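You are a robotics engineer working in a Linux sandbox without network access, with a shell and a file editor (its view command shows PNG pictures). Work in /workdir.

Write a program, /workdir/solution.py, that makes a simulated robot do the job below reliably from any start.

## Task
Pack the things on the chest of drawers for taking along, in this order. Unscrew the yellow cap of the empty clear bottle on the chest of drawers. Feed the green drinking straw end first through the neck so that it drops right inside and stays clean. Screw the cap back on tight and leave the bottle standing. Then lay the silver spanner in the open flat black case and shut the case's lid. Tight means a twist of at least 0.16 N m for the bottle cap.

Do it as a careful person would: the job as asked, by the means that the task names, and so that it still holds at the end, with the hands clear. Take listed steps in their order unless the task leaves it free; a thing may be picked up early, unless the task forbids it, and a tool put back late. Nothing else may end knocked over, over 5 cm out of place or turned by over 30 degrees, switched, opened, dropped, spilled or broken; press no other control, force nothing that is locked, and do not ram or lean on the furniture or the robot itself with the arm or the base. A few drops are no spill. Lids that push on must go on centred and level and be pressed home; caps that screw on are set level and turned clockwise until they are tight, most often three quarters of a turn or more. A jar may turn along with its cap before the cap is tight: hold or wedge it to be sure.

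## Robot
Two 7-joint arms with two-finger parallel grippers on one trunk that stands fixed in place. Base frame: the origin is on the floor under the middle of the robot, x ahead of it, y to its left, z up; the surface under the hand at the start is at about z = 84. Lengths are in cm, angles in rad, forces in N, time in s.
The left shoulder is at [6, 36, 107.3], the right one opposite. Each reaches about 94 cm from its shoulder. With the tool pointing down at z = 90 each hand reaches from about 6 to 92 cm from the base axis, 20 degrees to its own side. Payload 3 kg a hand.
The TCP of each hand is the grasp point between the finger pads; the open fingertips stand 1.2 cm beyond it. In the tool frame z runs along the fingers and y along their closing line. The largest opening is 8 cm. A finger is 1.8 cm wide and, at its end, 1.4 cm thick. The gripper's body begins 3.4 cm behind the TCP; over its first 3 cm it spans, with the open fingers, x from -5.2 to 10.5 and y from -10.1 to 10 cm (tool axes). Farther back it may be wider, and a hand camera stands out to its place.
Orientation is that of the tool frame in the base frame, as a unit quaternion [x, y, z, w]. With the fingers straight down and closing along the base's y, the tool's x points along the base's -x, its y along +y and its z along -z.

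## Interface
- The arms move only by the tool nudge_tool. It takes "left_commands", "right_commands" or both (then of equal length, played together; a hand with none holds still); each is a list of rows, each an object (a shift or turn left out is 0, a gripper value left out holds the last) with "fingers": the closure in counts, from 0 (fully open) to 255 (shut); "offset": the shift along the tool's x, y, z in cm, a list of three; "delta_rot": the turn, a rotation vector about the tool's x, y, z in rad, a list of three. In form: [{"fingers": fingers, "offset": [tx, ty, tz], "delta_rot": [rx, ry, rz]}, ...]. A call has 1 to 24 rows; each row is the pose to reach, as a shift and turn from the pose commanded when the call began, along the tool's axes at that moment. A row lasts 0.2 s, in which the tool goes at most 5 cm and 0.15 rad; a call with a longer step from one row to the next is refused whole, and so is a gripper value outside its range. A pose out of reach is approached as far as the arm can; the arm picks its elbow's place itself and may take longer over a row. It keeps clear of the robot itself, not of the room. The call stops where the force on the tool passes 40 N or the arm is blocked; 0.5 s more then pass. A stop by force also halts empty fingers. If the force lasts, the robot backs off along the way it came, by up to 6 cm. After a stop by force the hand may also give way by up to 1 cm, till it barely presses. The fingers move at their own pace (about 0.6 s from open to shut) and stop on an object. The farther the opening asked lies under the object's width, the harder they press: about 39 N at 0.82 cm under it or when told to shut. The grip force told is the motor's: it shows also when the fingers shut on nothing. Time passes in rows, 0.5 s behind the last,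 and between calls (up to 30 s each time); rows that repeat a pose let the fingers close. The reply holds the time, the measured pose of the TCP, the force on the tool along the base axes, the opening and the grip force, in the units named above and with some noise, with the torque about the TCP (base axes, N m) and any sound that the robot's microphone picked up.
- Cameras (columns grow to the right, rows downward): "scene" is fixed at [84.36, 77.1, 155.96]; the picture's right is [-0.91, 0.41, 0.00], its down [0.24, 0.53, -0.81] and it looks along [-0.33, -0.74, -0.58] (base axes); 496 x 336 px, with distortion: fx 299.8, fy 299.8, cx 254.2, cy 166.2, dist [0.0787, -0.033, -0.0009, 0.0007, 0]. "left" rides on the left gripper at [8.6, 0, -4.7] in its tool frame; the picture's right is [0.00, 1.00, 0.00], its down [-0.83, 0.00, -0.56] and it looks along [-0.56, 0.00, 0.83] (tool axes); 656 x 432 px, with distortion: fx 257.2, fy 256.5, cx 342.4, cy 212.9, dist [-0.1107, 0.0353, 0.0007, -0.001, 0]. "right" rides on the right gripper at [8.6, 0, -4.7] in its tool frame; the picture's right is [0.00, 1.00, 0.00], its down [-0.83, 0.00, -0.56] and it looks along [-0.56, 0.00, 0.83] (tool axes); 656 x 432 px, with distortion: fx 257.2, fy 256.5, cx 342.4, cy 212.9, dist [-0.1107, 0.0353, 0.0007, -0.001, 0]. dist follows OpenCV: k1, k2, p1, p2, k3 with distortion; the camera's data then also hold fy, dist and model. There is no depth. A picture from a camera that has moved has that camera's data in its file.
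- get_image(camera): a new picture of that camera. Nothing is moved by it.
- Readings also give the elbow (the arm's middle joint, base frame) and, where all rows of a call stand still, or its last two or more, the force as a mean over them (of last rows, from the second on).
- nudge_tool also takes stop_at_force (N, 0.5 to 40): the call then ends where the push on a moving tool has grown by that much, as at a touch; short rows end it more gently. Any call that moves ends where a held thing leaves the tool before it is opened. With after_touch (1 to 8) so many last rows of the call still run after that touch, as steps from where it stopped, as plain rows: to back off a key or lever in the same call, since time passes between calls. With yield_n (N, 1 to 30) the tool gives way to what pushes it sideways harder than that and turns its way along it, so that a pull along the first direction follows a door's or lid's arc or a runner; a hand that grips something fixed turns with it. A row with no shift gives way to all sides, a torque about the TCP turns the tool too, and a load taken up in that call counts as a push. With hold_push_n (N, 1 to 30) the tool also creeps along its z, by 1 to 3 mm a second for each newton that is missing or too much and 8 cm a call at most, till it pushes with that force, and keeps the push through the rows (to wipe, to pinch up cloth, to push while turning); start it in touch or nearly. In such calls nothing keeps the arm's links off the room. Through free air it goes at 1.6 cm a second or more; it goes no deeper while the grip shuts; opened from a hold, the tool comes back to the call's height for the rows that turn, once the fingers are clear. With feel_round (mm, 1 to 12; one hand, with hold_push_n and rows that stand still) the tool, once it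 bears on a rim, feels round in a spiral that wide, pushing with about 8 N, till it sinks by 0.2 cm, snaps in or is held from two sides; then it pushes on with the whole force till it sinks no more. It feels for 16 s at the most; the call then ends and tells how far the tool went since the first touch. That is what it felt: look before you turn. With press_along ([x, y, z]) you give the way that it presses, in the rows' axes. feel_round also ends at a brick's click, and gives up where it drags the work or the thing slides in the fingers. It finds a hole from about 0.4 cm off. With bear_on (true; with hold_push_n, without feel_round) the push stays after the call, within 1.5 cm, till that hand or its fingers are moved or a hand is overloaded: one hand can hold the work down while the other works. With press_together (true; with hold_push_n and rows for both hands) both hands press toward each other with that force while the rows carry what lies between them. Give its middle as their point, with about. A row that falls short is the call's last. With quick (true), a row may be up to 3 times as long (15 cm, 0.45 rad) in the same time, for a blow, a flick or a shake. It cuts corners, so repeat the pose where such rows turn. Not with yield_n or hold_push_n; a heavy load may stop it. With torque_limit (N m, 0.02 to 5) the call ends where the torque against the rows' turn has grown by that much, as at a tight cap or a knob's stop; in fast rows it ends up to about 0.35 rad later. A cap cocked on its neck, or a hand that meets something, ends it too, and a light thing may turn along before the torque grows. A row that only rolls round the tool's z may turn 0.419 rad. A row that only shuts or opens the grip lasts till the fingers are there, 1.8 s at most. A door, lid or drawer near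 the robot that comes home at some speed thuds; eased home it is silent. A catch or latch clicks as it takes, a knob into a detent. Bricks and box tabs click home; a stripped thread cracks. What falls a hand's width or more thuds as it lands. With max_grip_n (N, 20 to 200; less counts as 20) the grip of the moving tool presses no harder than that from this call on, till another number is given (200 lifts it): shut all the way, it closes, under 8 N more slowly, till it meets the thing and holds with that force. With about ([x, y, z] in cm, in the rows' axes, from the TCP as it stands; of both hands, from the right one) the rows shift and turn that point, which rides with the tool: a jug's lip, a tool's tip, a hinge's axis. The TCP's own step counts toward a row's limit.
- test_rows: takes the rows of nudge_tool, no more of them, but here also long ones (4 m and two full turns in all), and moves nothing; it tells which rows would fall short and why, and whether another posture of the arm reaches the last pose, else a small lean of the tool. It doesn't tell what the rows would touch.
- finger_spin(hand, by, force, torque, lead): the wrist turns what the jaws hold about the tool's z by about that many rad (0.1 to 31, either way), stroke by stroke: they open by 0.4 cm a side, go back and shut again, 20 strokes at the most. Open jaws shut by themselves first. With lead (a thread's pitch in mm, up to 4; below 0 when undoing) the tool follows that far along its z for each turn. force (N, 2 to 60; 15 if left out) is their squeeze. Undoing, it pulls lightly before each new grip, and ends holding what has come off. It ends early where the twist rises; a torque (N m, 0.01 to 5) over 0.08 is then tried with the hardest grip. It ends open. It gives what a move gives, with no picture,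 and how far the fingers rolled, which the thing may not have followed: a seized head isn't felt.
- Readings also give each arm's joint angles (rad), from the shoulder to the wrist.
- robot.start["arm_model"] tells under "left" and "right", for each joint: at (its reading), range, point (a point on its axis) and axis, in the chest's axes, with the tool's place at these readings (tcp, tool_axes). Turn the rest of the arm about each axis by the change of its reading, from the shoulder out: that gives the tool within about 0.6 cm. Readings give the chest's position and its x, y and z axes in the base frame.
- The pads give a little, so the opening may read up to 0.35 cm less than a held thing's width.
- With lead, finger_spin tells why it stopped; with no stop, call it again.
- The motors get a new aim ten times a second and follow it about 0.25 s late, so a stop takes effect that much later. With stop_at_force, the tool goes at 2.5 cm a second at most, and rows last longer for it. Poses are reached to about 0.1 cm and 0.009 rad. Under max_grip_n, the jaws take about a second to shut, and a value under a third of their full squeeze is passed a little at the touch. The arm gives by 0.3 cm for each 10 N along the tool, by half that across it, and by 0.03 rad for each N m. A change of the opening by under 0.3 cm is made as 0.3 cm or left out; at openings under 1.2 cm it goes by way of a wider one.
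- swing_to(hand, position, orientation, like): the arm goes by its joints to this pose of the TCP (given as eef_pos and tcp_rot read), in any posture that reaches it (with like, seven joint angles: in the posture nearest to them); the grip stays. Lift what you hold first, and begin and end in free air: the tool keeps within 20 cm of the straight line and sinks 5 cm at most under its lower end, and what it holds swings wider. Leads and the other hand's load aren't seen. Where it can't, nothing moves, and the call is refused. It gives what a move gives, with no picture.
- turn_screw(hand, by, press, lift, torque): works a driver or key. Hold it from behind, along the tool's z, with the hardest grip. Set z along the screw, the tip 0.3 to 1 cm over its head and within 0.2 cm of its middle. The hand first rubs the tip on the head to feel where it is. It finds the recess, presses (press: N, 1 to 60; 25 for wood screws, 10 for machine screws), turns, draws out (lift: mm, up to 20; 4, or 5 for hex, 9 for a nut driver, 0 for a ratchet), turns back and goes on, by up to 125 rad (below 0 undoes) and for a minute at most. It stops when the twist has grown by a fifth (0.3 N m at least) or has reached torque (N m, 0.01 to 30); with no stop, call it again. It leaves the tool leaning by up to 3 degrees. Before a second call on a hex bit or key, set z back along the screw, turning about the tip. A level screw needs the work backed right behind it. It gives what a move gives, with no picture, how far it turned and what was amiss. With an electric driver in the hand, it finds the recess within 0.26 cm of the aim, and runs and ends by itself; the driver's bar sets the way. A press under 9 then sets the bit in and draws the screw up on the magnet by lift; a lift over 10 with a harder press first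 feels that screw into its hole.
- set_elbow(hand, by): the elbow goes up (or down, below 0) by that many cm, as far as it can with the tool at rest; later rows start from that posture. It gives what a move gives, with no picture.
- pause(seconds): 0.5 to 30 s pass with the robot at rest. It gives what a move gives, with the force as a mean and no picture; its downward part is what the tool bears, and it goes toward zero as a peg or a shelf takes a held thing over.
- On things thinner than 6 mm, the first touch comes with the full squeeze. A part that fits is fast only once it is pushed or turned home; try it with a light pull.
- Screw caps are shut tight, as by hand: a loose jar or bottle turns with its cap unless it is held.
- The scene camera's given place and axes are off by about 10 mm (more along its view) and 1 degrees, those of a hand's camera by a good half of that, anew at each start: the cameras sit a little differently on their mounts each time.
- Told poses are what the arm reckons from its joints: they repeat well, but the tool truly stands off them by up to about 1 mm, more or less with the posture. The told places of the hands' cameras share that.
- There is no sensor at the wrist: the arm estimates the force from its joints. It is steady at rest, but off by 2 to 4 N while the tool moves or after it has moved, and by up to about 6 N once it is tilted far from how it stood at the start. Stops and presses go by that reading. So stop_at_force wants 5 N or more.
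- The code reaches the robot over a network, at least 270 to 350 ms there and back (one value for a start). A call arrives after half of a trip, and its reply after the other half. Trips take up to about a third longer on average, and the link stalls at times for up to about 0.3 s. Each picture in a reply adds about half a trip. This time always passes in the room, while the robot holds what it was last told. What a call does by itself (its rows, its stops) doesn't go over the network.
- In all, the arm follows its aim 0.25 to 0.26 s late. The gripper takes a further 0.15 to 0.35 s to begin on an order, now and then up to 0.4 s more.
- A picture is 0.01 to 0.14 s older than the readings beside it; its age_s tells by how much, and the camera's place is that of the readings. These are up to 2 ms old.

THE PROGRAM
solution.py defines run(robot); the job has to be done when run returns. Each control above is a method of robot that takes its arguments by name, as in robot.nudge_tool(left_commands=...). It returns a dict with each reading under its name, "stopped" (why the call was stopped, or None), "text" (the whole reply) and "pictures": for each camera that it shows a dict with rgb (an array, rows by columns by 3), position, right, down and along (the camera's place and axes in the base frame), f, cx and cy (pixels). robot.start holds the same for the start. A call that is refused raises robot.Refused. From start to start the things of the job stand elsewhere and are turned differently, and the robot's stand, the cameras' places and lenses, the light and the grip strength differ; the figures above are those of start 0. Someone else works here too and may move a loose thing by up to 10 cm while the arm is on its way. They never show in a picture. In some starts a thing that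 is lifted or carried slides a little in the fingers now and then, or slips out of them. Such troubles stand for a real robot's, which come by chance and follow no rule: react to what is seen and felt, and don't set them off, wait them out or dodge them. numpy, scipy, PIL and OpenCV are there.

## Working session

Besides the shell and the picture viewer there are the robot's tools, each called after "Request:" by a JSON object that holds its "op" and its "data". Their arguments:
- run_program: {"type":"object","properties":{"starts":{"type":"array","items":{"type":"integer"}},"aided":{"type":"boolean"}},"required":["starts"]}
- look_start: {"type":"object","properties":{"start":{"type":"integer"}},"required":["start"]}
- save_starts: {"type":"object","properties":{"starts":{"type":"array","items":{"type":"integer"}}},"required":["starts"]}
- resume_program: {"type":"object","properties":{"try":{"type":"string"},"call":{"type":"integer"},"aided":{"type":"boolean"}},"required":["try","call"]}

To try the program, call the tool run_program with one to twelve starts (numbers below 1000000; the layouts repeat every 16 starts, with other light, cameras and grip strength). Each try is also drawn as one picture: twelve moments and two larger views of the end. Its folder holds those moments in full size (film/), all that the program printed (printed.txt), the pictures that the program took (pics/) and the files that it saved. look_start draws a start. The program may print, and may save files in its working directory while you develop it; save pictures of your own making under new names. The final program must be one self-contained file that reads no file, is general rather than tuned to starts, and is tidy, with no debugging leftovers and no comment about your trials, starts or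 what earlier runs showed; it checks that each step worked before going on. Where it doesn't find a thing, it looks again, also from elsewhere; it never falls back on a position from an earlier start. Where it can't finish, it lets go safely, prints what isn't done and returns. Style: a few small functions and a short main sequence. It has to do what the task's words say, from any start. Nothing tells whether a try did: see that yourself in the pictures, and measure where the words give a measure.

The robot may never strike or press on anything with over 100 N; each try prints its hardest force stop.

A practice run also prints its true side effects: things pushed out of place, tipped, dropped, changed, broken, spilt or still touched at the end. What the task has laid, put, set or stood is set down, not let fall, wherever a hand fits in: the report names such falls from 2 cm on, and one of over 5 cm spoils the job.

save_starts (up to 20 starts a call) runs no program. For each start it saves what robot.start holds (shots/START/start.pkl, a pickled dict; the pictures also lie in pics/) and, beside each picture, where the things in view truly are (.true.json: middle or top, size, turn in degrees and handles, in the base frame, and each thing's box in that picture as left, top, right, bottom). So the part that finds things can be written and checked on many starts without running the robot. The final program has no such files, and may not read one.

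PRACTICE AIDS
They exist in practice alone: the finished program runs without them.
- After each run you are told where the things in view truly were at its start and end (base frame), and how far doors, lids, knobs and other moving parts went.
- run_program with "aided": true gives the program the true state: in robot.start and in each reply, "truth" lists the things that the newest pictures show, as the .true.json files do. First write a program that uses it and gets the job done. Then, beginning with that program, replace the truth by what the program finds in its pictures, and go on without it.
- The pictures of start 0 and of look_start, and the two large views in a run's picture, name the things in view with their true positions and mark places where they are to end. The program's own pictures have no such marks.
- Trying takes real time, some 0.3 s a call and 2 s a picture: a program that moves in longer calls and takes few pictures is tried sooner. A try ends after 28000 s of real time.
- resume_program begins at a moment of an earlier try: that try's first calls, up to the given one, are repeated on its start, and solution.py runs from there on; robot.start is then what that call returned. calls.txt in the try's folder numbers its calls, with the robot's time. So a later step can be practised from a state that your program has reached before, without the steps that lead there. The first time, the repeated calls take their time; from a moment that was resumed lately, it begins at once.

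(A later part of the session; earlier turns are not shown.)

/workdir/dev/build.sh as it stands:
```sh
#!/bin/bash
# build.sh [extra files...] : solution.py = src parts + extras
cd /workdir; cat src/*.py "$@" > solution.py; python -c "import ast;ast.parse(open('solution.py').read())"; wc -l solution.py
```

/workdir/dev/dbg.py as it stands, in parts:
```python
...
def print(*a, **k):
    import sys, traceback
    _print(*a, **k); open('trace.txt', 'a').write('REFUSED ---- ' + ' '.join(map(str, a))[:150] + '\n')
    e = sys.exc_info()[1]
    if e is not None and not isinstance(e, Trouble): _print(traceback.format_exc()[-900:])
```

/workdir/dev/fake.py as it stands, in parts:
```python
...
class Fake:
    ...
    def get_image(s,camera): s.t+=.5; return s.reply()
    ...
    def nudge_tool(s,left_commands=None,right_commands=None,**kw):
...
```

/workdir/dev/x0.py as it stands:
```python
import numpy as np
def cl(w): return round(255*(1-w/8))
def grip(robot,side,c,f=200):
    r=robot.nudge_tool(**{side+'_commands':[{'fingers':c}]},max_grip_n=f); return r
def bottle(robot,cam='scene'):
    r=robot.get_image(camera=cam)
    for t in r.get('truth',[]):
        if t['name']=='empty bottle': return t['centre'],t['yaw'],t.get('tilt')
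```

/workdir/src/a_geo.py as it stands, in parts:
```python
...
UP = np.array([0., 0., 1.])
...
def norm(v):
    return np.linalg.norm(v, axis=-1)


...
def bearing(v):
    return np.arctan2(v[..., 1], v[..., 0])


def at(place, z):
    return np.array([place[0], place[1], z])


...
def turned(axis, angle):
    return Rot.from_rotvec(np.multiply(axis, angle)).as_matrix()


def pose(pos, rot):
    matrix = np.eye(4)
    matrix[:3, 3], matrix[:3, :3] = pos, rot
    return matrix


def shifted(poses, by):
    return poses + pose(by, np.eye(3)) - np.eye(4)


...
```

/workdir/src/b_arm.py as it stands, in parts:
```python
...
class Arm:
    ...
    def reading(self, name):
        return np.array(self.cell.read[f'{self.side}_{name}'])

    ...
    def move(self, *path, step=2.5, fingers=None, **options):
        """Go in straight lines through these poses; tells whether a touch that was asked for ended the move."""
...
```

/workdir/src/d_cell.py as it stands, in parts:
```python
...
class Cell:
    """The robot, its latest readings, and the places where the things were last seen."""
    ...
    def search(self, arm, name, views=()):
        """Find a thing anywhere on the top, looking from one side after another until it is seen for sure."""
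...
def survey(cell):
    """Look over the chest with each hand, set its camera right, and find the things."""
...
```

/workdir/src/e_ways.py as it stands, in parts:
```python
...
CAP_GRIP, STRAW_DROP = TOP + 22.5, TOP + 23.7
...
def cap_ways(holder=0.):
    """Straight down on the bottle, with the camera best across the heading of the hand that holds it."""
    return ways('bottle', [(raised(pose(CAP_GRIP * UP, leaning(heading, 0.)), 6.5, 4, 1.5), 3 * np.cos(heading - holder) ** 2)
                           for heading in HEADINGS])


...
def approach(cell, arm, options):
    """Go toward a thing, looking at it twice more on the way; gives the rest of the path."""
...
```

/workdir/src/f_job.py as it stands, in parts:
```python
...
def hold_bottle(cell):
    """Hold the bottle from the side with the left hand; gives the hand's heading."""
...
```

Request:
{"op": "run_program", "data": {"starts": [37,48,43,42,38,36,27,21], "aided": true}}

```text
start 37: the program ran to its end; ended at 1085 s after 375 calls; force stops 0; side effects: none; picture: runs/023_start37/film.png
truly, at the start (base frame, cm): empty bottle middle [70.6, 0.2, 95.2], turned 111.0 degrees; drinking straw middle [74.0, 24.5, 84.3], turned 135.0 degrees; spare bottle top [70.6, 0.2, 84.4], turned 111.0 degrees; spanner middle [54.9, 4.3, 84.3], turned 67.0 degrees; tool case top [60.0, -18.6, 84.4], turned 16.0 degrees; tool case lid middle [57.1, -8.7, 92.8], turned to 115.0 degrees (shut 0.0, open 115.0); bottle cap middle [70.6, 0.2, 106.0], turned 111.0 degrees
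truly, at the end (base frame, cm): empty bottle middle [72.6, -2.4, 95.2], turned -52.0 degrees; drinking straw middle [74.0, 24.5, 84.3], turned 135.0 degrees; spanner middle [54.9, 4.3, 84.3], turned 67.0 degrees; tool case top [59.8, -18.5, 84.4], turned 19.0 degrees; tool case lid middle [56.5, -8.7, 92.8], turned to 115.0 degrees (shut 0.0, open 115.0); bottle cap middle [72.6, -2.4, 106.0], turned -52.0 degrees; desk fan plug middle [95.3, -1.9, 104.0], turned -135.0 degrees; tool case middle [59.8, -18.5, 85.7], turned 19.0 degrees; desk fan cord middle [97.8, 4.4, 87.8]; top chest drawer middle [70.3, 14.5, 71.4], slid to 0.0 (shut 0.0, open 34.3); desk fan middle [95.2, 23.8, 103.9], turned -125.0 degrees; desk fan vanes middle [91.7, 26.1, 110.5], turned to 0.0 degrees (shut 0.0, open 180.0); desk fan speed dial middle [89.4, 27.8, 88.7], turned to 0.0 degrees (shut 0.0, open 120.0)
truly, parts that move: tool case lid turns from 0 (shut) to 115 (open) degrees: 115 at the start, 115 to 115 on the way, 115 at the end; desk fan vanes turns from 0 (shut) to 180 (open) degrees: 0 at the start, 0 to 0 on the way, 0 at the end; top chest drawer slides from 0 (shut) to 343 (open) mm: 0 at the start, 0 to 0 on the way, 0 at the end; desk fan speed dial turns from 0 (shut) to 120 (open) degrees: 0 at the start, 0 to 0 on the way, 0 at the end

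start 48: the program ran to its end; ended at 346 s after 139 calls; force stops 0; side effects: none; picture: runs/023_start48/film.png
truly, at the start (base frame, cm): empty bottle middle [65.0, 5.4, 95.2], turned 145.0 degrees; drinking straw middle [74.0, 24.5, 84.3], turned 135.0 degrees; spare bottle top [65.0, 5.4, 84.4], turned 145.0 degrees; spanner middle [58.5, 18.2, 84.3], turned 62.0 degrees; tool case top [56.5, -10.4, 84.4], turned -119.0 degrees; tool case lid middle [65.6, -15.4, 92.8], turned to 115.0 degrees (shut 0.0, open 115.0); bottle cap middle [65.0, 5.4, 106.0], turned 145.0 degrees
truly, at the end (base frame, cm): empty bottle middle [63.0, 2.1, 95.2], turned 38.0 degrees; drinking straw middle [74.0, 24.5, 84.3], turned 135.0 degrees; tool case top [56.5, -10.4, 84.4], turned -119.0 degrees; tool case lid middle [65.6, -15.4, 92.8], turned to 115.0 degrees (shut 0.0, open 115.0); bottle cap middle [62.9, 2.1, 106.0], turned 38.0 degrees; tool case middle [56.5, -10.4, 85.7], turned -119.0 degrees; top chest drawer middle [70.3, 14.5, 71.4], slid to 0.0 (shut 0.0, open 34.3); desk fan plug middle [95.3, -1.9, 104.0], turned -135.0 degrees; desk fan cord middle [97.8, 4.4, 87.8]; desk fan vanes middle [91.7, 26.1, 110.5], turned to 0.0 degrees (shut 0.0, open 180.0); desk fan speed dial middle [89.4, 27.8, 88.7], turned to 0.0 degrees (shut 0.0, open 120.0); desk fan middle [95.2, 23.8, 103.9], turned -125.0 degrees
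truly, parts that move: tool case lid turns from 0 (shut) to 115 (open) degrees: 115 at the start, 115 to 115 on the way, 115 at the end; desk fan vanes turns from 0 (shut) to 180 (open) degrees: 0 at the start, 0 to 0 on the way, 0 at the end; top chest drawer slides from 0 (shut) to 343 (open) mm: 0 at the start, 0 to 0 on the way, 0 at the end; desk fan speed dial turns from 0 (shut) to 120 (open) degrees: 0 at the start, 0 to 0 on the way, 0 at the end; second chest drawer slides from 0 (shut) to 343 (open) mm: 0 at the start, 0 to 0 on the way, 0 at the end

start 43: the program ran to its end; ended at 734 s after 289 calls; force stops 0; side effects: spare bottle is still touched; picture: runs/023_start43/film.png
truly, at the start (base frame, cm): empty bottle middle [63.2, 9.5, 95.2], turned 119.0 degrees; drinking straw middle [77.6, 21.0, 84.3], turned 135.0 degrees; spare bottle top [63.2, 9.5, 84.4], turned 119.0 degrees; spanner middle [46.0, -6.4, 84.3], turned 61.0 degrees; tool case top [71.9, -13.6, 84.4], turned 91.0 degrees; tool case lid middle [61.6, -13.8, 92.8], turned to 115.0 degrees (shut 0.0, open 115.0); bottle cap middle [63.2, 9.5, 106.0], turned 119.0 degrees
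truly, at the end (base frame, cm): empty bottle middle [60.2, 8.5, 95.3], turned -36.0 degrees; drinking straw middle [77.6, 21.0, 84.3], turned 135.0 degrees; spare bottle top [60.5, 9.0, 84.5], turned -36.0 degrees; spanner middle [46.0, -6.4, 84.3], turned 61.0 degrees; tool case top [71.9, -13.6, 84.4], turned 91.0 degrees; tool case lid middle [61.6, -13.8, 92.8], turned to 115.0 degrees (shut 0.0, open 115.0); bottle cap middle [59.9, 7.9, 106.1], turned -29.0 degrees; tool case middle [71.9, -13.6, 85.7], turned 91.0 degrees; top chest drawer middle [73.9, 11.0, 71.4], slid to 0.0 (shut 0.0, open 34.3); desk fan speed dial middle [92.9, 24.3, 88.7], turned to 0.0 degrees (shut 0.0, open 120.0); desk fan vanes middle [95.3, 22.6, 110.5], turned to 0.0 degrees (shut 0.0, open 180.0); desk fan plug middle [98.8, -5.5, 104.0], turned -135.0 degrees; desk fan middle [98.7, 20.2, 103.9], turned -125.0 degrees; desk fan cord middle [101.4, 0.9, 87.8]
truly, parts that move: tool case lid turns from 0 (shut) to 115 (open) degrees: 115 at the start, 115 to 115 on the way, 115 at the end; desk fan vanes turns from 0 (shut) to 180 (open) degrees: 0 at the start, 0 to 0 on the way, 0 at the end; top chest drawer slides from 0 (shut) to 343 (open) mm: 0 at the start, 0 to 0 on the way, 0 at the end; desk fan speed dial turns from 0 (shut) to 120 (open) degrees: 0 at the start, 0 to 0 on the way, 0 at the end

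start 42: the program ran to its end; ended at 220 s after 97 calls; force stops 0; side effects: spare bottle was pushed out of place; spare bottle is still touched; picture: runs/023_start42/film.png
truly, at the start (base frame, cm): empty bottle middle [63.6, 7.8, 95.2], turned -29.0 degrees; drinking straw middle [81.1, 17.5, 84.3], turned 135.0 degrees; spare bottle top [63.6, 7.8, 84.4], turned -29.0 degrees; spanner middle [75.4, -3.1, 84.3], turned -35.0 degrees; tool case top [69.6, -19.0, 84.4], turned -86.0 degrees; tool case lid middle [80.0, -18.2, 92.8], turned to 115.0 degrees (shut 0.0, open 115.0); bottle cap middle [63.6, 7.8, 106.0], turned -29.0 degrees
truly, at the end (base frame, cm): empty bottle middle [59.9, -0.2, 95.4], turned -16.0 degrees; drinking straw middle [81.1, 17.5, 84.3], turned 135.0 degrees; spanner middle [75.4, -3.1, 84.3], turned -35.0 degrees; tool case top [69.6, -19.0, 84.4], turned -86.0 degrees; tool case lid middle [80.0, -18.2, 92.8], turned to 115.0 degrees (shut 0.0, open 115.0); bottle cap middle [59.6, -1.3, 106.1], turned -11.0 degrees; tool case middle [69.6, -19.0, 85.7], turned -86.0 degrees; top chest drawer middle [77.4, 7.4, 71.4], slid to 0.0 (shut 0.0, open 34.3); desk fan plug middle [102.3, -9.0, 104.0], turned -135.0 degrees; desk fan speed dial middle [96.5, 20.7, 88.7], turned to 0.0 degrees (shut 0.0, open 120.0); desk fan vanes middle [98.8, 19.1, 110.5], turned to 0.0 degrees (shut 0.0, open 180.0)
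truly, parts that move: tool case lid turns from 0 (shut) to 115 (open) degrees: 115 at the start, 115 to 115 on the way, 115 at the end; desk fan vanes turns from 0 (shut) to 180 (open) degrees: 0 at the start, 0 to 0 on the way, 0 at the end; top chest drawer slides from 0 (shut) to 343 (open) mm: 0 at the start, 0 to 0 on the way, 0 at the end; desk fan speed dial turns from 0 (shut) to 120 (open) degrees: 0 at the start, 0 to 0 on the way, 0 at the end

start 38: the program ran to its end; ended at 1140 s after 424 calls; force stops 0; side effects: spare bottle was pushed out of place; picture: runs/023_start38/film.png
truly, at the start (base frame, cm): empty bottle middle [63.6, 16.3, 95.2], turned 95.0 degrees; drinking straw middle [77.6, 21.0, 84.3], turned 135.0 degrees; spare bottle top [63.6, 16.3, 84.4], turned 95.0 degrees; spanner middle [55.2, 1.3, 84.3], turned 65.0 degrees; tool case top [64.9, -19.9, 84.4], turned 73.0 degrees; tool case lid middle [55.0, -16.9, 92.8], turned to 115.0 degrees (shut 0.0, open 115.0); bottle cap middle [63.6, 16.3, 106.0], turned 95.0 degrees
truly, at the end (base frame, cm): empty bottle middle [66.2, -0.2, 95.2], turned -139.0 degrees; drinking straw middle [77.6, 21.0, 84.3], turned 135.0 degrees; spare bottle top [66.3, 0.0, 84.4], turned -139.0 degrees; spanner middle [55.2, 1.3, 84.3], turned 65.0 degrees; tool case top [64.9, -19.9, 84.4], turned 73.0 degrees; tool case lid middle [55.0, -16.9, 92.8], turned to 115.0 degrees (shut 0.0, open 115.0); bottle cap middle [66.2, -0.4, 106.0], turned -132.0 degrees; tool case middle [64.9, -19.9, 85.7], turned 73.0 degrees; top chest drawer middle [73.9, 11.0, 71.4], slid to 0.0 (shut 0.0, open 34.3); desk fan plug middle [98.8, -5.5, 104.0], turned -135.0 degrees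; desk fan vanes middle [95.3, 22.6, 110.5], turned to 0.0 degrees (shut 0.0, open 180.0); desk fan cord middle [101.4, 0.9, 87.8]; desk fan speed dial middle [92.9, 24.2, 88.7], turned to 0.0 degrees (shut 0.0, open 120.0); desk fan middle [98.7, 20.2, 103.9], turned -125.0 degrees
truly, parts that move: tool case lid turns from 0 (shut) to 115 (open) degrees: 115 at the start, 115 to 115 on the way, 115 at the end; desk fan vanes turns from 0 (shut) to 180 (open) degrees: 0 at the start, 0 to 0 on the way, 0 at the end; top chest drawer slides from 0 (shut) to 343 (open) mm: 0 at the start, 0 to 0 on the way, 0 at the end; desk fan speed dial turns from 0 (shut) to 120 (open) degrees: 0 at the start, 0 to 0 on the way, 0 at the end

start 36: the program ran to its end; ended at 1085 s after 403 calls; force stops 0; side effects: none; picture: runs/023_start36/film.png
truly, at the start (base frame, cm): empty bottle middle [69.3, 3.0, 95.2], turned 24.0 degrees; drinking straw middle [77.6, 21.0, 84.3], turned 135.0 degrees; spare bottle top [69.3, 3.0, 84.4], turned 24.0 degrees; spanner middle [55.2, -2.3, 84.3], turned 41.0 degrees; tool case top [65.5, -15.2, 84.4], turned -55.0 degrees; tool case lid middle [74.0, -9.2, 92.8], turned to 115.0 degrees (shut 0.0, open 115.0); bottle cap middle [69.3, 3.0, 106.0], turned 24.0 degrees
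truly, at the end (base frame, cm): empty bottle middle [69.1, 3.9, 95.2], turned -164.0 degrees; drinking straw middle [77.6, 21.0, 84.3], turned 135.0 degrees; spare bottle top [69.1, 3.9, 84.4], turned -164.0 degrees; spanner middle [55.2, -2.3, 84.3], turned 41.0 degrees; tool case top [65.6, -15.2, 84.4], turned -55.0 degrees; tool case lid middle [74.0, -9.3, 92.8], turned to 115.0 degrees (shut 0.0, open 115.0); bottle cap middle [69.1, 3.9, 106.0], turned -164.0 degrees; tool case middle [65.6, -15.2, 85.7], turned -55.0 degrees; top chest drawer middle [73.9, 11.0, 71.4], slid to 0.0 (shut 0.0, open 34.3); desk fan plug middle [98.8, -5.5, 104.0], turned -135.0 degrees; desk fan vanes middle [95.3, 22.6, 110.5], turned to 0.0 degrees (shut 0.0, open 180.0); desk fan speed dial middle [92.9, 24.3, 88.7], turned to 0.0 degrees (shut 0.0, open 120.0); desk fan middle [98.7, 20.2, 103.9], turned -125.0 degrees; desk fan cord middle [101.4, 0.9, 87.8]; second chest drawer middle [73.8, 11.0, 54.0], slid to 0.0 (shut 0.0, open 34.3)
truly, parts that move: tool case lid turns from 0 (shut) to 115 (open) degrees: 115 at the start, 115 to 115 on the way, 115 at the end; desk fan vanes turns from 0 (shut) to 180 (open) degrees: 0 at the start, 0 to 0 on the way, 0 at the end; top chest drawer slides from 0 (shut) to 343 (open) mm: 0 at the start, 0 to 0 on the way, 0 at the end; desk fan speed dial turns from 0 (shut) to 120 (open) degrees: 0 at the start, 0 to 0 on the way, 0 at the end; second chest drawer slides from 0 (shut) to 343 (open) mm: 0 at the start, 0 to 0 on the way, 0 at the end

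start 27: the program ran to its end; ended at 788 s after 301 calls; force stops 0; side effects: spare bottle was pushed out of place; spare bottle is still touched; picture: runs/023_start27/film.png
truly, at the start (base frame, cm): empty bottle middle [63.2, 9.5, 95.2], turned 119.0 degrees; drinking straw middle [77.6, 21.0, 84.3], turned 135.0 degrees; spare bottle top [63.2, 9.5, 84.4], turned 119.0 degrees; spanner middle [46.0, -6.4, 84.3], turned 61.0 degrees; tool case top [71.9, -13.6, 84.4], turned 91.0 degrees; tool case lid middle [61.6, -13.8, 92.8], turned to 115.0 degrees (shut 0.0, open 115.0); bottle cap middle [63.2, 9.5, 106.0], turned 119.0 degrees
truly, at the end (base frame, cm): empty bottle middle [55.2, 2.0, 95.2], turned -60.0 degrees; drinking straw middle [77.6, 21.0, 84.3], turned 135.0 degrees; spare bottle top [55.1, 2.0, 84.4], turned -60.0 degrees; spanner middle [46.0, -6.4, 84.3], turned 61.0 degrees; tool case top [71.9, -13.6, 84.4], turned 91.0 degrees; tool case lid middle [61.6, -13.8, 92.8], turned to 115.0 degrees (shut 0.0, open 115.0); bottle cap middle [55.2, 2.0, 106.0], turned -60.0 degrees; tool case middle [71.9, -13.6, 85.7], turned 91.0 degrees; top chest drawer middle [73.9, 11.0, 71.4], slid to 0.0 (shut 0.0, open 34.3); desk fan plug middle [98.8, -5.5, 104.0], turned -135.0 degrees; desk fan speed dial middle [92.9, 24.2, 88.7], turned to 0.0 degrees (shut 0.0, open 120.0); desk fan vanes middle [95.3, 22.6, 110.5], turned to 0.0 degrees (shut 0.0, open 180.0)
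truly, parts that move: tool case lid turns from 0 (shut) to 115 (open) degrees: 115 at the start, 115 to 115 on the way, 115 at the end; desk fan vanes turns from 0 (shut) to 180 (open) degrees: 0 at the start, 0 to 0 on the way, 0 at the end; top chest drawer slides from 0 (shut) to 343 (open) mm: 0 at the start, 0 to 0 on the way, 0 at the end; desk fan speed dial turns from 0 (shut) to 120 (open) degrees: 0 at the start, 0 to 0 on the way, 0 at the end

start 21: the program ran to its end; ended at 1091 s after 400 calls; force stops 0; side effects: none; picture: runs/023_start21/film.png
truly, at the start (base frame, cm): empty bottle middle [70.6, 0.2, 95.2], turned 111.0 degrees; drinking straw middle [74.0, 24.5, 84.3], turned 135.0 degrees; spare bottle top [70.6, 0.2, 84.4], turned 111.0 degrees; spanner middle [54.9, 4.3, 84.3], turned 67.0 degrees; tool case top [60.0, -18.6, 84.4], turned 16.0 degrees; tool case lid middle [57.1, -8.7, 92.8], turned to 115.0 degrees (shut 0.0, open 115.0); bottle cap middle [70.6, 0.2, 106.0], turned 111.0 degrees
truly, at the end (base frame, cm): empty bottle middle [69.5, -1.6, 95.2], turned -138.0 degrees; drinking straw middle [74.0, 24.5, 84.3], turned 135.0 degrees; spare bottle top [69.5, -1.6, 84.4], turned -138.0 degrees; tool case top [59.6, -18.7, 84.4], turned 19.0 degrees; tool case lid middle [56.3, -8.9, 92.8], turned to 115.0 degrees (shut 0.0, open 115.0); bottle cap middle [69.5, -1.6, 106.0], turned -132.0 degrees; tool case middle [59.6, -18.7, 85.7], turned 19.0 degrees; desk fan plug middle [95.3, -1.9, 104.0], turned -135.0 degrees; desk fan cord middle [97.8, 4.4, 87.8]; top chest drawer middle [70.3, 14.5, 71.4], slid to 0.0 (shut 0.0, open 34.3); desk fan vanes middle [91.7, 26.1, 110.5], turned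 to 0.0 degrees (shut 0.0, open 180.0); desk fan middle [95.2, 23.8, 103.9], turned -125.0 degrees; desk fan speed dial middle [89.4, 27.8, 88.7], turned to 0.0 degrees (shut 0.0, open 120.0)
truly, parts that move: tool case lid turns from 0 (shut) to 115 (open) degrees: 115 at the start, 115 to 115 on the way, 115 at the end; desk fan vanes turns from 0 (shut) to 180 (open) degrees: 0 at the start, 0 to 0 on the way, 0 at the end; top chest drawer slides from 0 (shut) to 343 (open) mm: 0 at the start, 0 to 0 on the way, 0 at the end; desk fan speed dial turns from 0 (shut) to 120 (open) degrees: 0 at the start, 0 to 0 on the way, 0 at the end
```

```bash
cd /workdir; cat runs/023_*/exp.txt | sed 's/  */ /g; s/que asked for/T/; s/e asked for/T/' | python -c "
import sys,re,collections,numpy as np
L=[l for l in sys.stdin if l.startswith('v')]
for v in '0123':
    S=[l for l in L if l[1]==v]
    lo=[int(float(re.search(r'loosen(-?\d+)',l)[1])) for l in S]; ti=[int(float(re.search(r'tighten(-?\d+)',l)[1])) for l in S]
    print(v,len(S),'stuck',sum('STUCK' in l for l in S)); print(' loosen',lo); print(' tighten',ti)
"; grep -h -B1 -A1 STUCK runs/023_*/exp.txt | sed 's/  */ /g; s/ue asked for/T/' | cut -c1-130
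```

```text
0 29 stuck 1
 loosen [5, 0, 0, 2, 2, 0, 0, 0, 0, 1, 0, 0, 1, 0, -1, 0, 1, 1, 0, 1, -1, 0, 1, 0, 1, 0, 0, 0, 0]
 tighten [1, -9, 0, 1, -6, -1, -8, -2, -7, 0, 0, -2, 0, 0, -2, -13, 1, 0, -1, 0, -2, 0, 0, -4, 0, -1, 0, -14, -16]
1 27 stuck 7
 loosen [0, 0, -1, 0, 2, 0, 1, -1, 0, 0, 0, 0, 0, 0, 0, 0, 1, 0, 0, 0, -1, 4, -1, -1, 0, 0, 0]
 tighten [-3, -6, 0, 0, 1, -7, -1, -8, 0, -6, 0, 0, -7, 0, 0, 0, 0, -1, -2, 0, -6, 1, -2, -7, 0, -4, 0]
2 29 stuck 10
 loosen [-3, 0, 3, 0, 0, -1, 4, -1, -1, -2, -2, 1, 4, 0, -6, 0, -1, 5, 1, -2, 3, 0, 0, 0, 1, 0, -1, 0, 0]
 tighten [-2, -1, 0, 0, -10, -11, 0, -3, 0, 0, -2, 1, 0, -1, 0, 0, -2, 0, 0, -3, -1, 1, -8, -3, -7, 0, 0, -4, -8]
3 28 stuck 4
 loosen [3, 0, 0, 0, 0, 1, 1, -1, 1, 1, 0, 0, 1, 1, 3, -6, -2, 0, 6, 1, 0, 0, 0, -1, -2, 3, 0, 1]
 tighten [0, 0, -2, 0, 0, 1, 1, -4, 0, -5, 0, 0, 0, 0, -5, -6, -3, -3, 0, 1, 0, 0, -1, -6, -2, -1, 0, 0]
v0 rel174 w5.66>5.50 g15 loosen5 tighten1 rolled-1.5,1.5 T shift[ 0.1 -0.3] release[-0.1 -0. ] g0.1 
v1 rel166 w5.77>5.69 g16 loosen0 tighten-3 rolled-1.5,1.1 T shift[ 0.1 -0.2] release[-0.5 0.1] g0.0 STUCK
v2 rel163 w5.73>5.73 g16 loosen0 tighten-1 rolled-1.5,1.1 T shift[0.1 0. ] release[-0.6 -0.1] g0.2 STUCK
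v3 rel163 w5.50>5.50 g29 loosen0 tighten0 rolled-1.5,1.5 T shift[ 0. -0.1] release[0. 0.] g0.1 
--
v0 rel98 w5.73>5.66 g16 loosen0 tighten0 rolled-1.5,1.5 T shift[0.1 0.1] release[-0.3 0.3] g0.0 
v1 rel73 w5.54>5.50 g15 loosen-1 tighten0 rolled-1.5,1.1 T shift[ 0. -0.1] release[-0.1 -0.5] g0.1 STUCK
v2 rel72 w5.62>5.62 g10 loosen0 tighten0 rolled-1.5,1.5 T shift[ 0.1 -0.3] release[ 0. -0.5] g0.0 STUCK
v3 rel72 w5.34>5.34 g29 loosen0 tighten0 rolled-1.5,1.5 T shift[-0. -0.3] release[-0. -0.3] g0.0 
--
v2 rel225 w5.76>5.70 g10 loosen-1 tighten-11 rolled-1.5,1.5 T shift[0. 0.] release[-0.9 0. ] g0.3 STUCK
v3 rel213 w5.44>5.42 g23 loosen1 tighten1 rolled-1.5,1.5 T shift[ 0.1 -0. ] release[0.1 0.1] g0.0 
--
v0 rel152 w5.68>5.51 g16 loosen0 tighten-8 rolled-1.5,1.5 T shift[0. 0.] release[-0. -0.1] g0.0 
v1 rel121 w5.75>5.72 g16 loosen1 tighten-1 rolled-1.5,1.1 T shift[0. 0.] release[ 0.9 -0.5] g0.1 STUCK
v2 rel133 w5.81>5.81 g12 loosen-1 tighten-3 rolled-1.5,1.1 T shift[0. 0.] release[-1. -0.5] g0.0 STUCK
v3 rel113 w5.42>5.38 g26 loosen-1 tighten-4 rolled-1.5,1.5 T shift[-0. -0.1] release[ 0. -0.6] g0.0 STUCK
v0 rel108 w5.52>5.53 g17 loosen0 tighten-2 rolled-1.5,1.6 T shift[0. 0.] release[0. 0.] g0.0 
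--
v1 rel22 w5.72>5.72 g16 loosen0 tighten0 rolled-1.5,1.1 T shift[ 0.1 -0.1] release[-0.1 0.1] g0.1 
v2 rel25 w5.80>5.75 g14 loosen1 tighten1 rolled-1.5,1.5 T shift[ 0.1 -0.1] release[-1.1 0.3] g0.0 STUCK
v3 rel18 w5.60>5.60 g23 loosen0 tighten0 rolled-1.5,1.5 T shift[0. 0.] release[-0.2 0. ] g0.0 
--
v2 rel186 w5.61>5.58 g11 loosen-6 tighten0 rolled-1.5,1.1 T shift[ 0.1 -0.1] release[0. 0.] g0.1 
v3 rel182 w6.09>6.00 g27 loosen3 tighten-5 rolled-1.5,1.5 T shift[0.1 0.1] release[-0.5 -0.9] g0.0 STUCK
v0 rel201 w5.67>5.58 g21 loosen0 tighten0 rolled-1.5,1.5 T shift[ 0.1 -0.1] release[-0.1 -0. ] g0.0 
--
v2 rel180 w5.58>5.58 g8 loosen0 tighten0 rolled-1.5,1.5 T shift[0.1 0. ] release[-0. 0.1] g0.0 
v3 rel158 w5.37>5.28 g25 loosen-6 tighten-6 rolled-1.5,1.5 T shift[0.2 1. ] release[-0.1 0.7] g0.0 STUCK
v0 rel146 w5.43>5.43 g18 loosen-1 tighten-2 rolled-1.5,1.5 T shift[0.2 0.1] release[0.1 0.2] g0.1 
v1 rel130 w5.67>5.58 g14 loosen0 tighten0 rolled-1.5,1.1 T shift[0.2 0.1] release[-0.9 -1. ] g0.1 STUCK
v2 rel123 w5.70>5.64 g17 loosen-1 tighten-2 rolled-1.5,1.5 T shift[0.1 0. ] release[-1. -1.1] g0.2 STUCK
v3 rel114 w5.34>5.31 g26 loosen-2 tighten-3 rolled-1.5,1.5 T shift[ 0.1 -0.5] release[0.1 0.1] g0.1 
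v0 rel85 w5.58>5.40 g17 loosen0 tighten-13 rolled-1.5,1.5 T shift[ 0.1 -0.4] release[ 0.1 -0.2] g0.1 
v1 rel59 w5.73>5.55 g20 loosen0 tighten0 rolled-1.5,1.1 T shift[ 0.1 -0.1] release[ 1. -0.9] g0.3 STUCK
v2 rel67 w5.61>5.58 g11 loosen5 tighten0 rolled-1.5,1.5 T shift[ 0.2 -0.4] release[-0.1 -0. ] g0.1 
--
v2 rel35 w5.58>5.55 g9 loosen1 tighten0 rolled-1.5,1.5 T shift[ 0.1 -0.1] release[0. 0.] g0.0 
v3 rel29 w5.40>5.28 g26 loosen6 tighten0 rolled-1.5,1.5 T shift[0.1 0.3] release[-0.1 1.2] g0.1 STUCK
v0 rel35 w5.49>5.40 g16 loosen1 tighten0 rolled-1.5,1.5 T shift[0.2 0.1] release[-0. 0.4] g0.0 
--
v1 rel60 w5.70>5.62 g16 loosen0 tighten0 rolled-1.5,1.1 T shift[0. 0.] release[0. 0.] g0.1 
v2 rel57 w5.70>5.70 g15 loosen0 tighten-8 rolled-1.5,1.1 T shift[-0. -0.5] release[-0. -0.5] g0.1 STUCK
v3 rel49 w5.44>5.40 g32 loosen0 tighten-1 rolled-1.5,1.5 T shift[-0. -0.3] release[0. 0.1] g0.2 
--
v3 rel331 w5.37>5.33 g31 loosen-1 tighten-6 rolled-1.5,1.5 T shift[0. 0.1] release[0. 0.] g0.1 
v0 rel311 w5.77>5.62 g17 loosen1 tighten0 rolled-1.5,1.6 T shift[0. 0.] release[ 0.9 -1. ] g0.1 STUCK
v1 rel318 w5.66>5.44 g16 loosen4 tighten1 rolled-1.5,1.1 T shift[-0. -0.2] release[-0. -0.2] g0.0 
--
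v0 rel76 w5.61>5.38 g15 loosen0 tighten-4 rolled-1.5,1.4 T shift[-0.1 0.1] release[0. 0.] g0.0 
v1 rel75 w5.56>5.90 g13 loosen-1 tighten-2 rolled-1.5,1.4 T shift[-0.1 0.1] release[-0. -1.6] g0.1 STUCK
LOST
--
v2 rel239 w5.73>5.78 g15 loosen1 tighten-7 rolled-1.5,1.1 T shift[ 0.1 -0.2] release[-1. -0.8] g0.1 STUCK
v3 rel223 w5.39>5.34 g32 loosen-2 tighten-2 rolled-1.5,1.1 T shift[ 0.1 -0.5] release[ 0. -0.1] g0.1 
--
v1 rel127 w5.76>5.70 g16 loosen0 tighten0 rolled-1.5,1.1 T shift[ 0.1 -0.1] release[-0. -0.2] g0.0 
v2 rel109 w5.62>5.62 g11 loosen-1 tighten0 rolled-1.5,1.4 T shift[0.1 0. ] release[-0.1 0.5] g0.1 STUCK
v3 rel108 w5.34>5.34 g32 loosen0 tighten0 rolled-1.5,1.4 T shift[ 0.1 -0.1] release[-0.1 -0.1] g0.2 
v0 rel97 w5.73>5.65 g16 loosen0 tighten0 rolled-1.5,1.5 T shift[0.1 0. ] release[-0.1 0.1] g0.0 
v1 rel91 w5.79>5.70 g17 loosen0 tighten-4 rolled-1.5,1.1 T shift[ 0. -0.4] release[ 0. -0.6] g0.1 STUCK
v2 rel88 w5.71>5.71 g17 loosen0 tighten-4 rolled-1.5,1.4 T shift[ 0.1 -0.5] release[-0. -0.7] g0.1 STUCK
LOST
```

```bash
cd /workdir; cat > dev/x2.py <<'E'

def run(robot):
    cell = Cell(robot); L, R = cell.arms
    survey(cell)
    above, = approach(cell, R, cap_ways(hold_bottle(cell)))
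    R.move(shifted(above, (CAP_GRIP - above[2, 3]) * UP))
    L.grip(0)
    L0, R0 = L.pose, R.pose
    def truth():
        for cam in ('left', 'right', 'scene'):
            for t in robot.get_image(camera=cam)['truth']:
                if t['name'] == 'empty bottle': return np.array(t['centre']), t['yaw'], t['tilt']
    c0 = truth()[0]
    rng = np.random.default_rng(int(1000 * abs(c0[1])) + 5)
    out = open('exp.txt', 'w')
    c, yaw, tilt = truth()
    for k in range(90):
        if tilt > 3 or norm(c - c0) > 4: out.write('LOST\n'); break
        dz, force = (-1.4, -.7, 0, .7, 1.4, 2.1)[k % 6], (20, 32)[k // 6 % 2]
        L.move(shifted(L0, at(c - c0, dz)))
        w = L.grip(255, force); g = L.reading('grip_force')
        R.move(shifted(R0, at(c - c0, 0))); w2 = L.width
        L.grip(0)
        c3, yaw3, tilt = truth()
        d = (L.pos - c3) @ L0[:3, :3]
        stuck = abs(d[1]) > .45
        out.write(f"{dz} {force} {(yaw - np.degrees(bearing(L0[:3, 2]))) % 360:.0f} {w:.2f} {w2:.2f} {g:.0f} {d[1]:.1f} {d[2]:.1f} {int(stuck)}")
        R.grip(255, 25); p = R.pose
        if stuck:
            c4, _, tilt = truth(); out.write(f" top{((L.pos - c4) @ L0[:3, :3])[1]:.1f},{tilt}")
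            R.move(R0); c4, _, tilt = truth(); out.write(f" pulled{((L.pos - c4) @ L0[:3, :3])[1]:.1f},{tilt}")
        R.move(pose(R0[:3, 3], turned(UP, rng.uniform(-.6, -.1)) @ p[:3, :3])); R.grip(0)
        c, yaw, tilt = truth()
        out.write('\n'); out.flush()
E
dev/build.sh dev/x2.py
```

```text
1508 solution.py
```

Request:
{"op": "run_program", "data": {"starts": [48,43,42,36], "aided": true}}

```text
start 48: the program ran to its end; ended at 430 s after 295 calls; force stops 0; side effects: spare bottle is still touched; picture: runs/024_start48/film.png
truly, at the start (base frame, cm): empty bottle middle [65.0, 5.4, 95.2], turned 145.0 degrees; drinking straw middle [74.0, 24.5, 84.3], turned 135.0 degrees; spare bottle top [65.0, 5.4, 84.4], turned 145.0 degrees; spanner middle [58.5, 18.2, 84.3], turned 62.0 degrees; tool case top [56.5, -10.4, 84.4], turned -119.0 degrees; tool case lid middle [65.6, -15.4, 92.8], turned to 115.0 degrees (shut 0.0, open 115.0); bottle cap middle [65.0, 5.4, 106.0], turned 145.0 degrees
truly, at the end (base frame, cm): empty bottle middle [62.2, 2.3, 95.4], turned 36.0 degrees; drinking straw middle [74.0, 24.5, 84.3], turned 135.0 degrees; spare bottle top [60.6, 1.8, 84.8], turned 36.0 degrees; spanner middle [58.5, 18.2, 84.3], turned 62.0 degrees; tool case top [56.5, -10.4, 84.4], turned -119.0 degrees; tool case lid middle [65.6, -15.4, 92.8], turned to 115.0 degrees (shut 0.0, open 115.0); bottle cap middle [63.7, 2.9, 106.1], turned 36.0 degrees; tool case middle [56.5, -10.4, 85.7], turned -119.0 degrees; top chest drawer middle [70.3, 14.5, 71.4], slid to 0.0 (shut 0.0, open 34.3); desk fan plug middle [95.3, -1.9, 104.0], turned -135.0 degrees; desk fan vanes middle [91.7, 26.1, 110.5], turned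 to 0.0 degrees (shut 0.0, open 180.0); desk fan cord middle [97.8, 4.4, 87.8]; desk fan speed dial middle [89.4, 27.8, 88.7], turned to 0.0 degrees (shut 0.0, open 120.0); desk fan middle [95.2, 23.8, 103.9], turned -125.0 degrees
truly, parts that move: tool case lid turns from 0 (shut) to 115 (open) degrees: 115 at the start, 115 to 115 on the way, 115 at the end; desk fan vanes turns from 0 (shut) to 180 (open) degrees: 0 at the start, 0 to 0 on the way, 0 at the end; top chest drawer slides from 0 (shut) to 343 (open) mm: 0 at the start, 0 to 0 on the way, 0 at the end; desk fan speed dial turns from 0 (shut) to 120 (open) degrees: 0 at the start, 0 to 0 on the way, 0 at the end; second chest drawer slides from 0 (shut) to 343 (open) mm: 0 at the start, 0 to 0 on the way, 0 at the end

start 43: the program ran to its end; ended at 244 s after 152 calls; force stops 0; side effects: spare bottle was pushed out of place; spare bottle is still touched; picture: runs/024_start43/film.png
truly, at the start (base frame, cm): empty bottle middle [63.2, 9.5, 95.2], turned 119.0 degrees; drinking straw middle [77.6, 21.0, 84.3], turned 135.0 degrees; spare bottle top [63.2, 9.5, 84.4], turned 119.0 degrees; spanner middle [46.0, -6.4, 84.3], turned 61.0 degrees; tool case top [71.9, -13.6, 84.4], turned 91.0 degrees; tool case lid middle [61.6, -13.8, 92.8], turned to 115.0 degrees (shut 0.0, open 115.0); bottle cap middle [63.2, 9.5, 106.0], turned 119.0 degrees
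truly, at the end (base frame, cm): empty bottle middle [56.8, 3.8, 95.3], turned -57.0 degrees; drinking straw middle [77.6, 21.0, 84.3], turned 135.0 degrees; spare bottle top [56.1, 3.8, 84.6], turned -57.0 degrees; spanner middle [46.0, -6.4, 84.3], turned 61.0 degrees; tool case lid middle [61.6, -13.8, 92.8], turned to 115.0 degrees (shut 0.0, open 115.0); bottle cap middle [57.5, 3.8, 106.1], turned -57.0 degrees; tool case middle [71.9, -13.6, 85.7], turned 91.0 degrees; top chest drawer middle [73.9, 11.0, 71.4], slid to 0.0 (shut 0.0, open 34.3); desk fan plug middle [98.8, -5.5, 104.0], turned -135.0 degrees; desk fan vanes middle [95.3, 22.6, 110.5], turned to 0.0 degrees (shut 0.0, open 180.0); desk fan speed dial middle [92.9, 24.3, 88.7], turned to 0.0 degrees (shut 0.0, open 120.0); desk fan middle [98.7, 20.2, 103.9], turned -125.0 degrees; desk fan cord middle [101.4, 0.9, 87.8]
truly, parts that move: tool case lid turns from 0 (shut) to 115 (open) degrees: 115 at the start, 115 to 115 on the way, 115 at the end; desk fan vanes turns from 0 (shut) to 180 (open) degrees: 0 at the start, 0 to 0 on the way, 0 at the end; top chest drawer slides from 0 (shut) to 343 (open) mm: 0 at the start, 0 to 0 on the way, 0 at the end; desk fan speed dial turns from 0 (shut) to 120 (open) degrees: 0 at the start, 0 to 0 on the way, 0 at the end

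start 42: the program crashed; ended at 103 s after 52 calls; force stops 0; side effects: spare bottle was pushed out of place; picture: runs/024_start42/film.png
truly, at the start (base frame, cm): empty bottle middle [63.6, 7.8, 95.2], turned -29.0 degrees; drinking straw middle [81.1, 17.5, 84.3], turned 135.0 degrees; spare bottle top [63.6, 7.8, 84.4], turned -29.0 degrees; spanner middle [75.4, -3.1, 84.3], turned -35.0 degrees; tool case top [69.6, -19.0, 84.4], turned -86.0 degrees; tool case lid middle [80.0, -18.2, 92.8], turned to 115.0 degrees (shut 0.0, open 115.0); bottle cap middle [63.6, 7.8, 106.0], turned -29.0 degrees
truly, at the end (base frame, cm): empty bottle middle [57.8, -1.1, 95.2], turned -29.0 degrees; drinking straw middle [81.1, 17.5, 84.3], turned 135.0 degrees; spare bottle top [57.8, -1.1, 84.4], turned -29.0 degrees; spanner middle [75.4, -3.1, 84.3], turned -35.0 degrees; tool case top [69.6, -19.0, 84.4], turned -86.0 degrees; tool case lid middle [80.0, -18.2, 92.8], turned to 115.0 degrees (shut 0.0, open 115.0); bottle cap middle [57.8, -1.1, 106.0], turned -29.0 degrees; tool case middle [69.6, -19.0, 85.7], turned -86.0 degrees
truly, parts that move: tool case lid turns from 0 (shut) to 115 (open) degrees: 115 at the start, 115 to 115 on the way, 115 at the end; desk fan vanes turns from 0 (shut) to 180 (open) degrees: 0 at the start, 0 to 0 on the way, 0 at the end; top chest drawer slides from 0 (shut) to 343 (open) mm: 0 at the start, 0 to 0 on the way, 0 at the end; desk fan speed dial turns from 0 (shut) to 120 (open) degrees: 0 at the start, 0 to 0 on the way, 0 at the end
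Traceback (most recent call last):
  File "solution.py", line 1479, in run
    above, = approach(cell, R, cap_ways(hold_bottle(cell)))
                                        ~~~~~~~~~~~^^^^^^
  File "solution.py", line 1117, in hold_bottle
    make_workable(cell)
    ~~~~~~~~~~~~~^^^^^^
  File "solution.py", line 1097, in make_workable
    if workable(cell, spot) and carry_bottle(cell, spot):
                                ~~~~~~~~~~~~^^^^^^^^^^^^
  File "solution.py", line 1068, in carry_bottle
    cell.look_again(arm, 'bottle')
    ~~~~~~~~~~~~~~~^^^^^^^^^^^^^^^
  File "solution.py", line 823, in look_again
    check(norm(change[:2]) < 1.5 and abs(np.sin(change[2])) < .15, f'the {name} has moved')
    ~~~~~^^^^^^^^^^^^^^^^^^^^^^^^^^^^^^^^^^^^^^^^^^^^^^^^^^^^^^^^^^^^^^^^^^^^^^^^^^^^^^^^^^
  File "solution.py", line 35, in check
    raise Trouble(words)
<run_path>.Trouble: the bottle has moved

start 36: the program ran to its end; ended at 432 s after 296 calls; force stops 0; side effects: spare bottle is still touched; picture: runs/024_start36/film.png
truly, at the start (base frame, cm): empty bottle middle [69.3, 3.0, 95.2], turned 24.0 degrees; drinking straw middle [77.6, 21.0, 84.3], turned 135.0 degrees; spare bottle top [69.3, 3.0, 84.4], turned 24.0 degrees; spanner middle [55.2, -2.3, 84.3], turned 41.0 degrees; tool case top [65.5, -15.2, 84.4], turned -55.0 degrees; tool case lid middle [74.0, -9.2, 92.8], turned to 115.0 degrees (shut 0.0, open 115.0); bottle cap middle [69.3, 3.0, 106.0], turned 24.0 degrees
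truly, at the end (base frame, cm): empty bottle middle [67.0, 0.1, 95.4], turned -74.0 degrees; drinking straw middle [77.6, 21.0, 84.3], turned 135.0 degrees; spanner middle [55.2, -2.3, 84.3], turned 41.0 degrees; tool case top [65.8, -15.6, 84.4], turned -57.0 degrees; tool case lid middle [74.5, -10.0, 92.8], turned to 115.0 degrees (shut 0.0, open 115.0); bottle cap middle [69.7, 1.8, 105.7], turned -74.0 degrees; tool case middle [65.8, -15.6, 85.7], turned -57.0 degrees; top chest drawer middle [73.9, 11.0, 71.4], slid to 0.0 (shut 0.0, open 34.3); desk fan plug middle [98.8, -5.5, 104.0], turned -135.0 degrees; desk fan vanes middle [95.3, 22.6, 110.5], turned to 0.0 degrees (shut 0.0, open 180.0); desk fan cord middle [101.4, 0.9, 87.8]; desk fan middle [98.7, 20.2, 103.9], turned -125.0 degrees; desk fan speed dial middle [92.9, 24.3, 88.7], turned to 0.0 degrees (shut 0.0, open 120.0)
truly, parts that move: tool case lid turns from 0 (shut) to 115 (open) degrees: 115 at the start, 115 to 115 on the way, 115 at the end; desk fan vanes turns from 0 (shut) to 180 (open) degrees: 0 at the start, 0 to 0 on the way, 0 at the end; top chest drawer slides from 0 (shut) to 343 (open) mm: 0 at the start, 0 to 0 on the way, 0 at the end; desk fan speed dial turns from 0 (shut) to 120 (open) degrees: 0 at the start, 0 to 0 on the way, 0 at the end; second chest drawer slides from 0 (shut) to 343 (open) mm: 0 at the start, 0 to 0 on the way, 0 at the end
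```

```bash
cd /workdir; for r in 48 43 36; do echo == $r; cat runs/024_start$r/exp.txt | paste -sd'|' | sed 's/-0\.0/0/g; s/0\.0/0/g'; done
```

```text
== 48
-1.4 20 235 5.71 5.63 18 -0.1 -0.3 0|-0.7 20 204 5.60 5.60 16 0 -0.3 0|0 20 186 5.56 5.51 17 -0.2 -0.4 0|0.7 20 165 5.69 5.63 17 0 -0.3 0|1.4 20 147 5.51 5.47 17 -0.3 -0.3 0|2.1 20 122 5.72 5.67 18 0.7 -0.1 1 top0.8,1 pulled0.8,0|-1.4 32 100 5.38 5.36 26 -0.1 -0.3 0|-0.7 32 81 5.40 5.40 27 0 -0.2 0|0 32 59 5.53 5.53 24 1.0 -0.7 1 top0.9,1 pulled0.8,1|0.7 32 28 5.38 5.38 25 0 -0.3 0|1.4 32 10 5.51 5.49 27 -0.8 -0.6 1 top-0.8,1 pulled-0.7,2|2.1 32 352 5.44 5.44 27 0.9 -0.8 1 top0.9,1 pulled0.9,1|-1.4 20 337 5.69 5.65 16 0.8 0.1 1 top0.9,1 pulled-0.1,1|-0.7 20 314 5.69 5.60 17 -0.1 -0.3 0|0 20 298 5.63 5.60 16 -0.1 -0.3 0|0.7 20 283 5.51 5.49 16 -0.2 -0.3 0|1.4 20 263 5.69 5.62 17 -0.1 -0.3 0|2.1 20 251 5.45 5.45 16 -0.3 -0.4 0|-1.4 32 235 5.47 5.47 27 0 -0.2 0|-0.7 32 217 5.29 5.29 28 -0.1 -0.3 0|0 32 205 5.45 5.45 24 -0.1 -0.3 0|0.7 32 193 5.47 5.47 25 0.1 -0.3 0|1.4 32 178 5.31 5.29 25 0 -0.1 0|2.1 32 157 5.47 5.47 28 0.7 -0.1 1 top0.7,1 pulled0.5,1|-1.4 20 134 5.67 5.63 16 0.5 -0.7 1 top0.6,1 pulled-0.1,7|LOST
== 43
-1.4 20 224 5.82 5.65 16 -0.9 -0.6 1 top-0.9,1 pulled-0.9,1|-0.7 20 197 5.79 5.74 17 -0.5 0 1 top-0.5,0 pulled0.3,1|0 20 191 5.65 5.65 18 -0.1 -0.1 0|0.7 20 186 5.66 5.60 14 -0.1 -0.1 0|1.4 20 154 5.68 5.66 18 0 -0.2 0|2.1 20 117 5.70 5.63 16 0 -0.1 0|-1.4 32 89 5.54 5.54 32 0.1 0 0|-0.7 32 79 5.41 5.41 32 -0.1 -0.2 0|0 32 68 5.34 5.34 33 0.2 0 0|LOST
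== 36
-1.4 20 100 5.65 5.60 17 -0.1 -0.2 0|-0.7 20 69 5.55 5.50 16 0 -0.2 0|0 20 62 5.72 5.65 15 0.9 -0.3 1 top0.8,0 pulled0.8,0|0.7 20 39 5.58 5.55 18 -0.3 -0.4 0|1.4 20 25 5.75 5.70 18 -0.1 -0.1 0|2.1 20 14 5.85 5.72 12 0.7 0 1 top0.6,1 pulled0.7,1|-1.4 32 7 5.50 5.50 24 0 -0.1 0|-0.7 32 357 5.45 5.45 24 0.1 -0.1 0|0 32 340 5.62 5.62 24 -0.4 -0.3 0|0.7 32 332 5.50 5.50 23 -0.1 -0.2 0|1.4 32 321 5.42 5.42 23 0.1 -0.2 0|2.1 32 290 5.47 5.47 20 -0.4 -0.3 0|-1.4 20 281 5.75 5.60 12 -0.2 -0.2 0|-0.7 20 272 5.78 5.72 17 -0.1 -0.2 0|0 20 244 5.67 5.60 17 -0.1 -0.2 0|0.7 20 229 5.75 5.67 16 -0.2 -0.2 0|1.4 20 209 5.70 5.62 16 0 -0.2 0|2.1 20 174 5.62 5.60 17 0.2 0 0|-1.4 32 168 5.60 5.60 22 0 0.2 0|-0.7 32 143 5.40 5.40 24 0 -0.1 0|0 32 117 5.55 5.55 22 -0.2 -0.2 0|0.7 32 90 5.60 5.60 23 0 -0.1 0|1.4 32 69 5.42 5.42 23 0.1 -0.1 0|2.1 32 52 5.62 5.62 24 -0.2 -0.1 0|-1.4 20 40 5.60 5.58 17 0 -0.2 0|-0.7 20 29 5.70 5.67 16 0 -0.2 0|0 20 0 5.50 5.50 18 0.1 -0.3 0|LOST
```

```bash
cd /workdir; cat dev/x0.py > solution.py; cat >> solution.py <<'E'
def show(n,r): print(n,r['right_eef_pos'],r['right_wrist_force'],r['right_width'],'L',r['left_wrist_force'],r['left_width'],r['left_grip_force'],r['stopped'],r.get('heard'))
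def run(robot):
    print(bottle(robot,'left'))
    show('press',robot.nudge_tool(right_commands=[{}]*8,hold_push_n=15,bear_on=True))
    print(bottle(robot,'left'))
    show('open',grip(robot,'left',0))
    print(bottle(robot,'left'))
    show('back',robot.nudge_tool(left_commands=[{'offset':[0,0,-k]} for k in range(1,7)]))
    print(bottle(robot,'left'))
    show('lift',robot.nudge_tool(right_commands=[{'offset':[0,0,-.3*k]} for k in range(1,11)]))
    print(bottle(robot,'left'))
E
```

```text
(no output)
```

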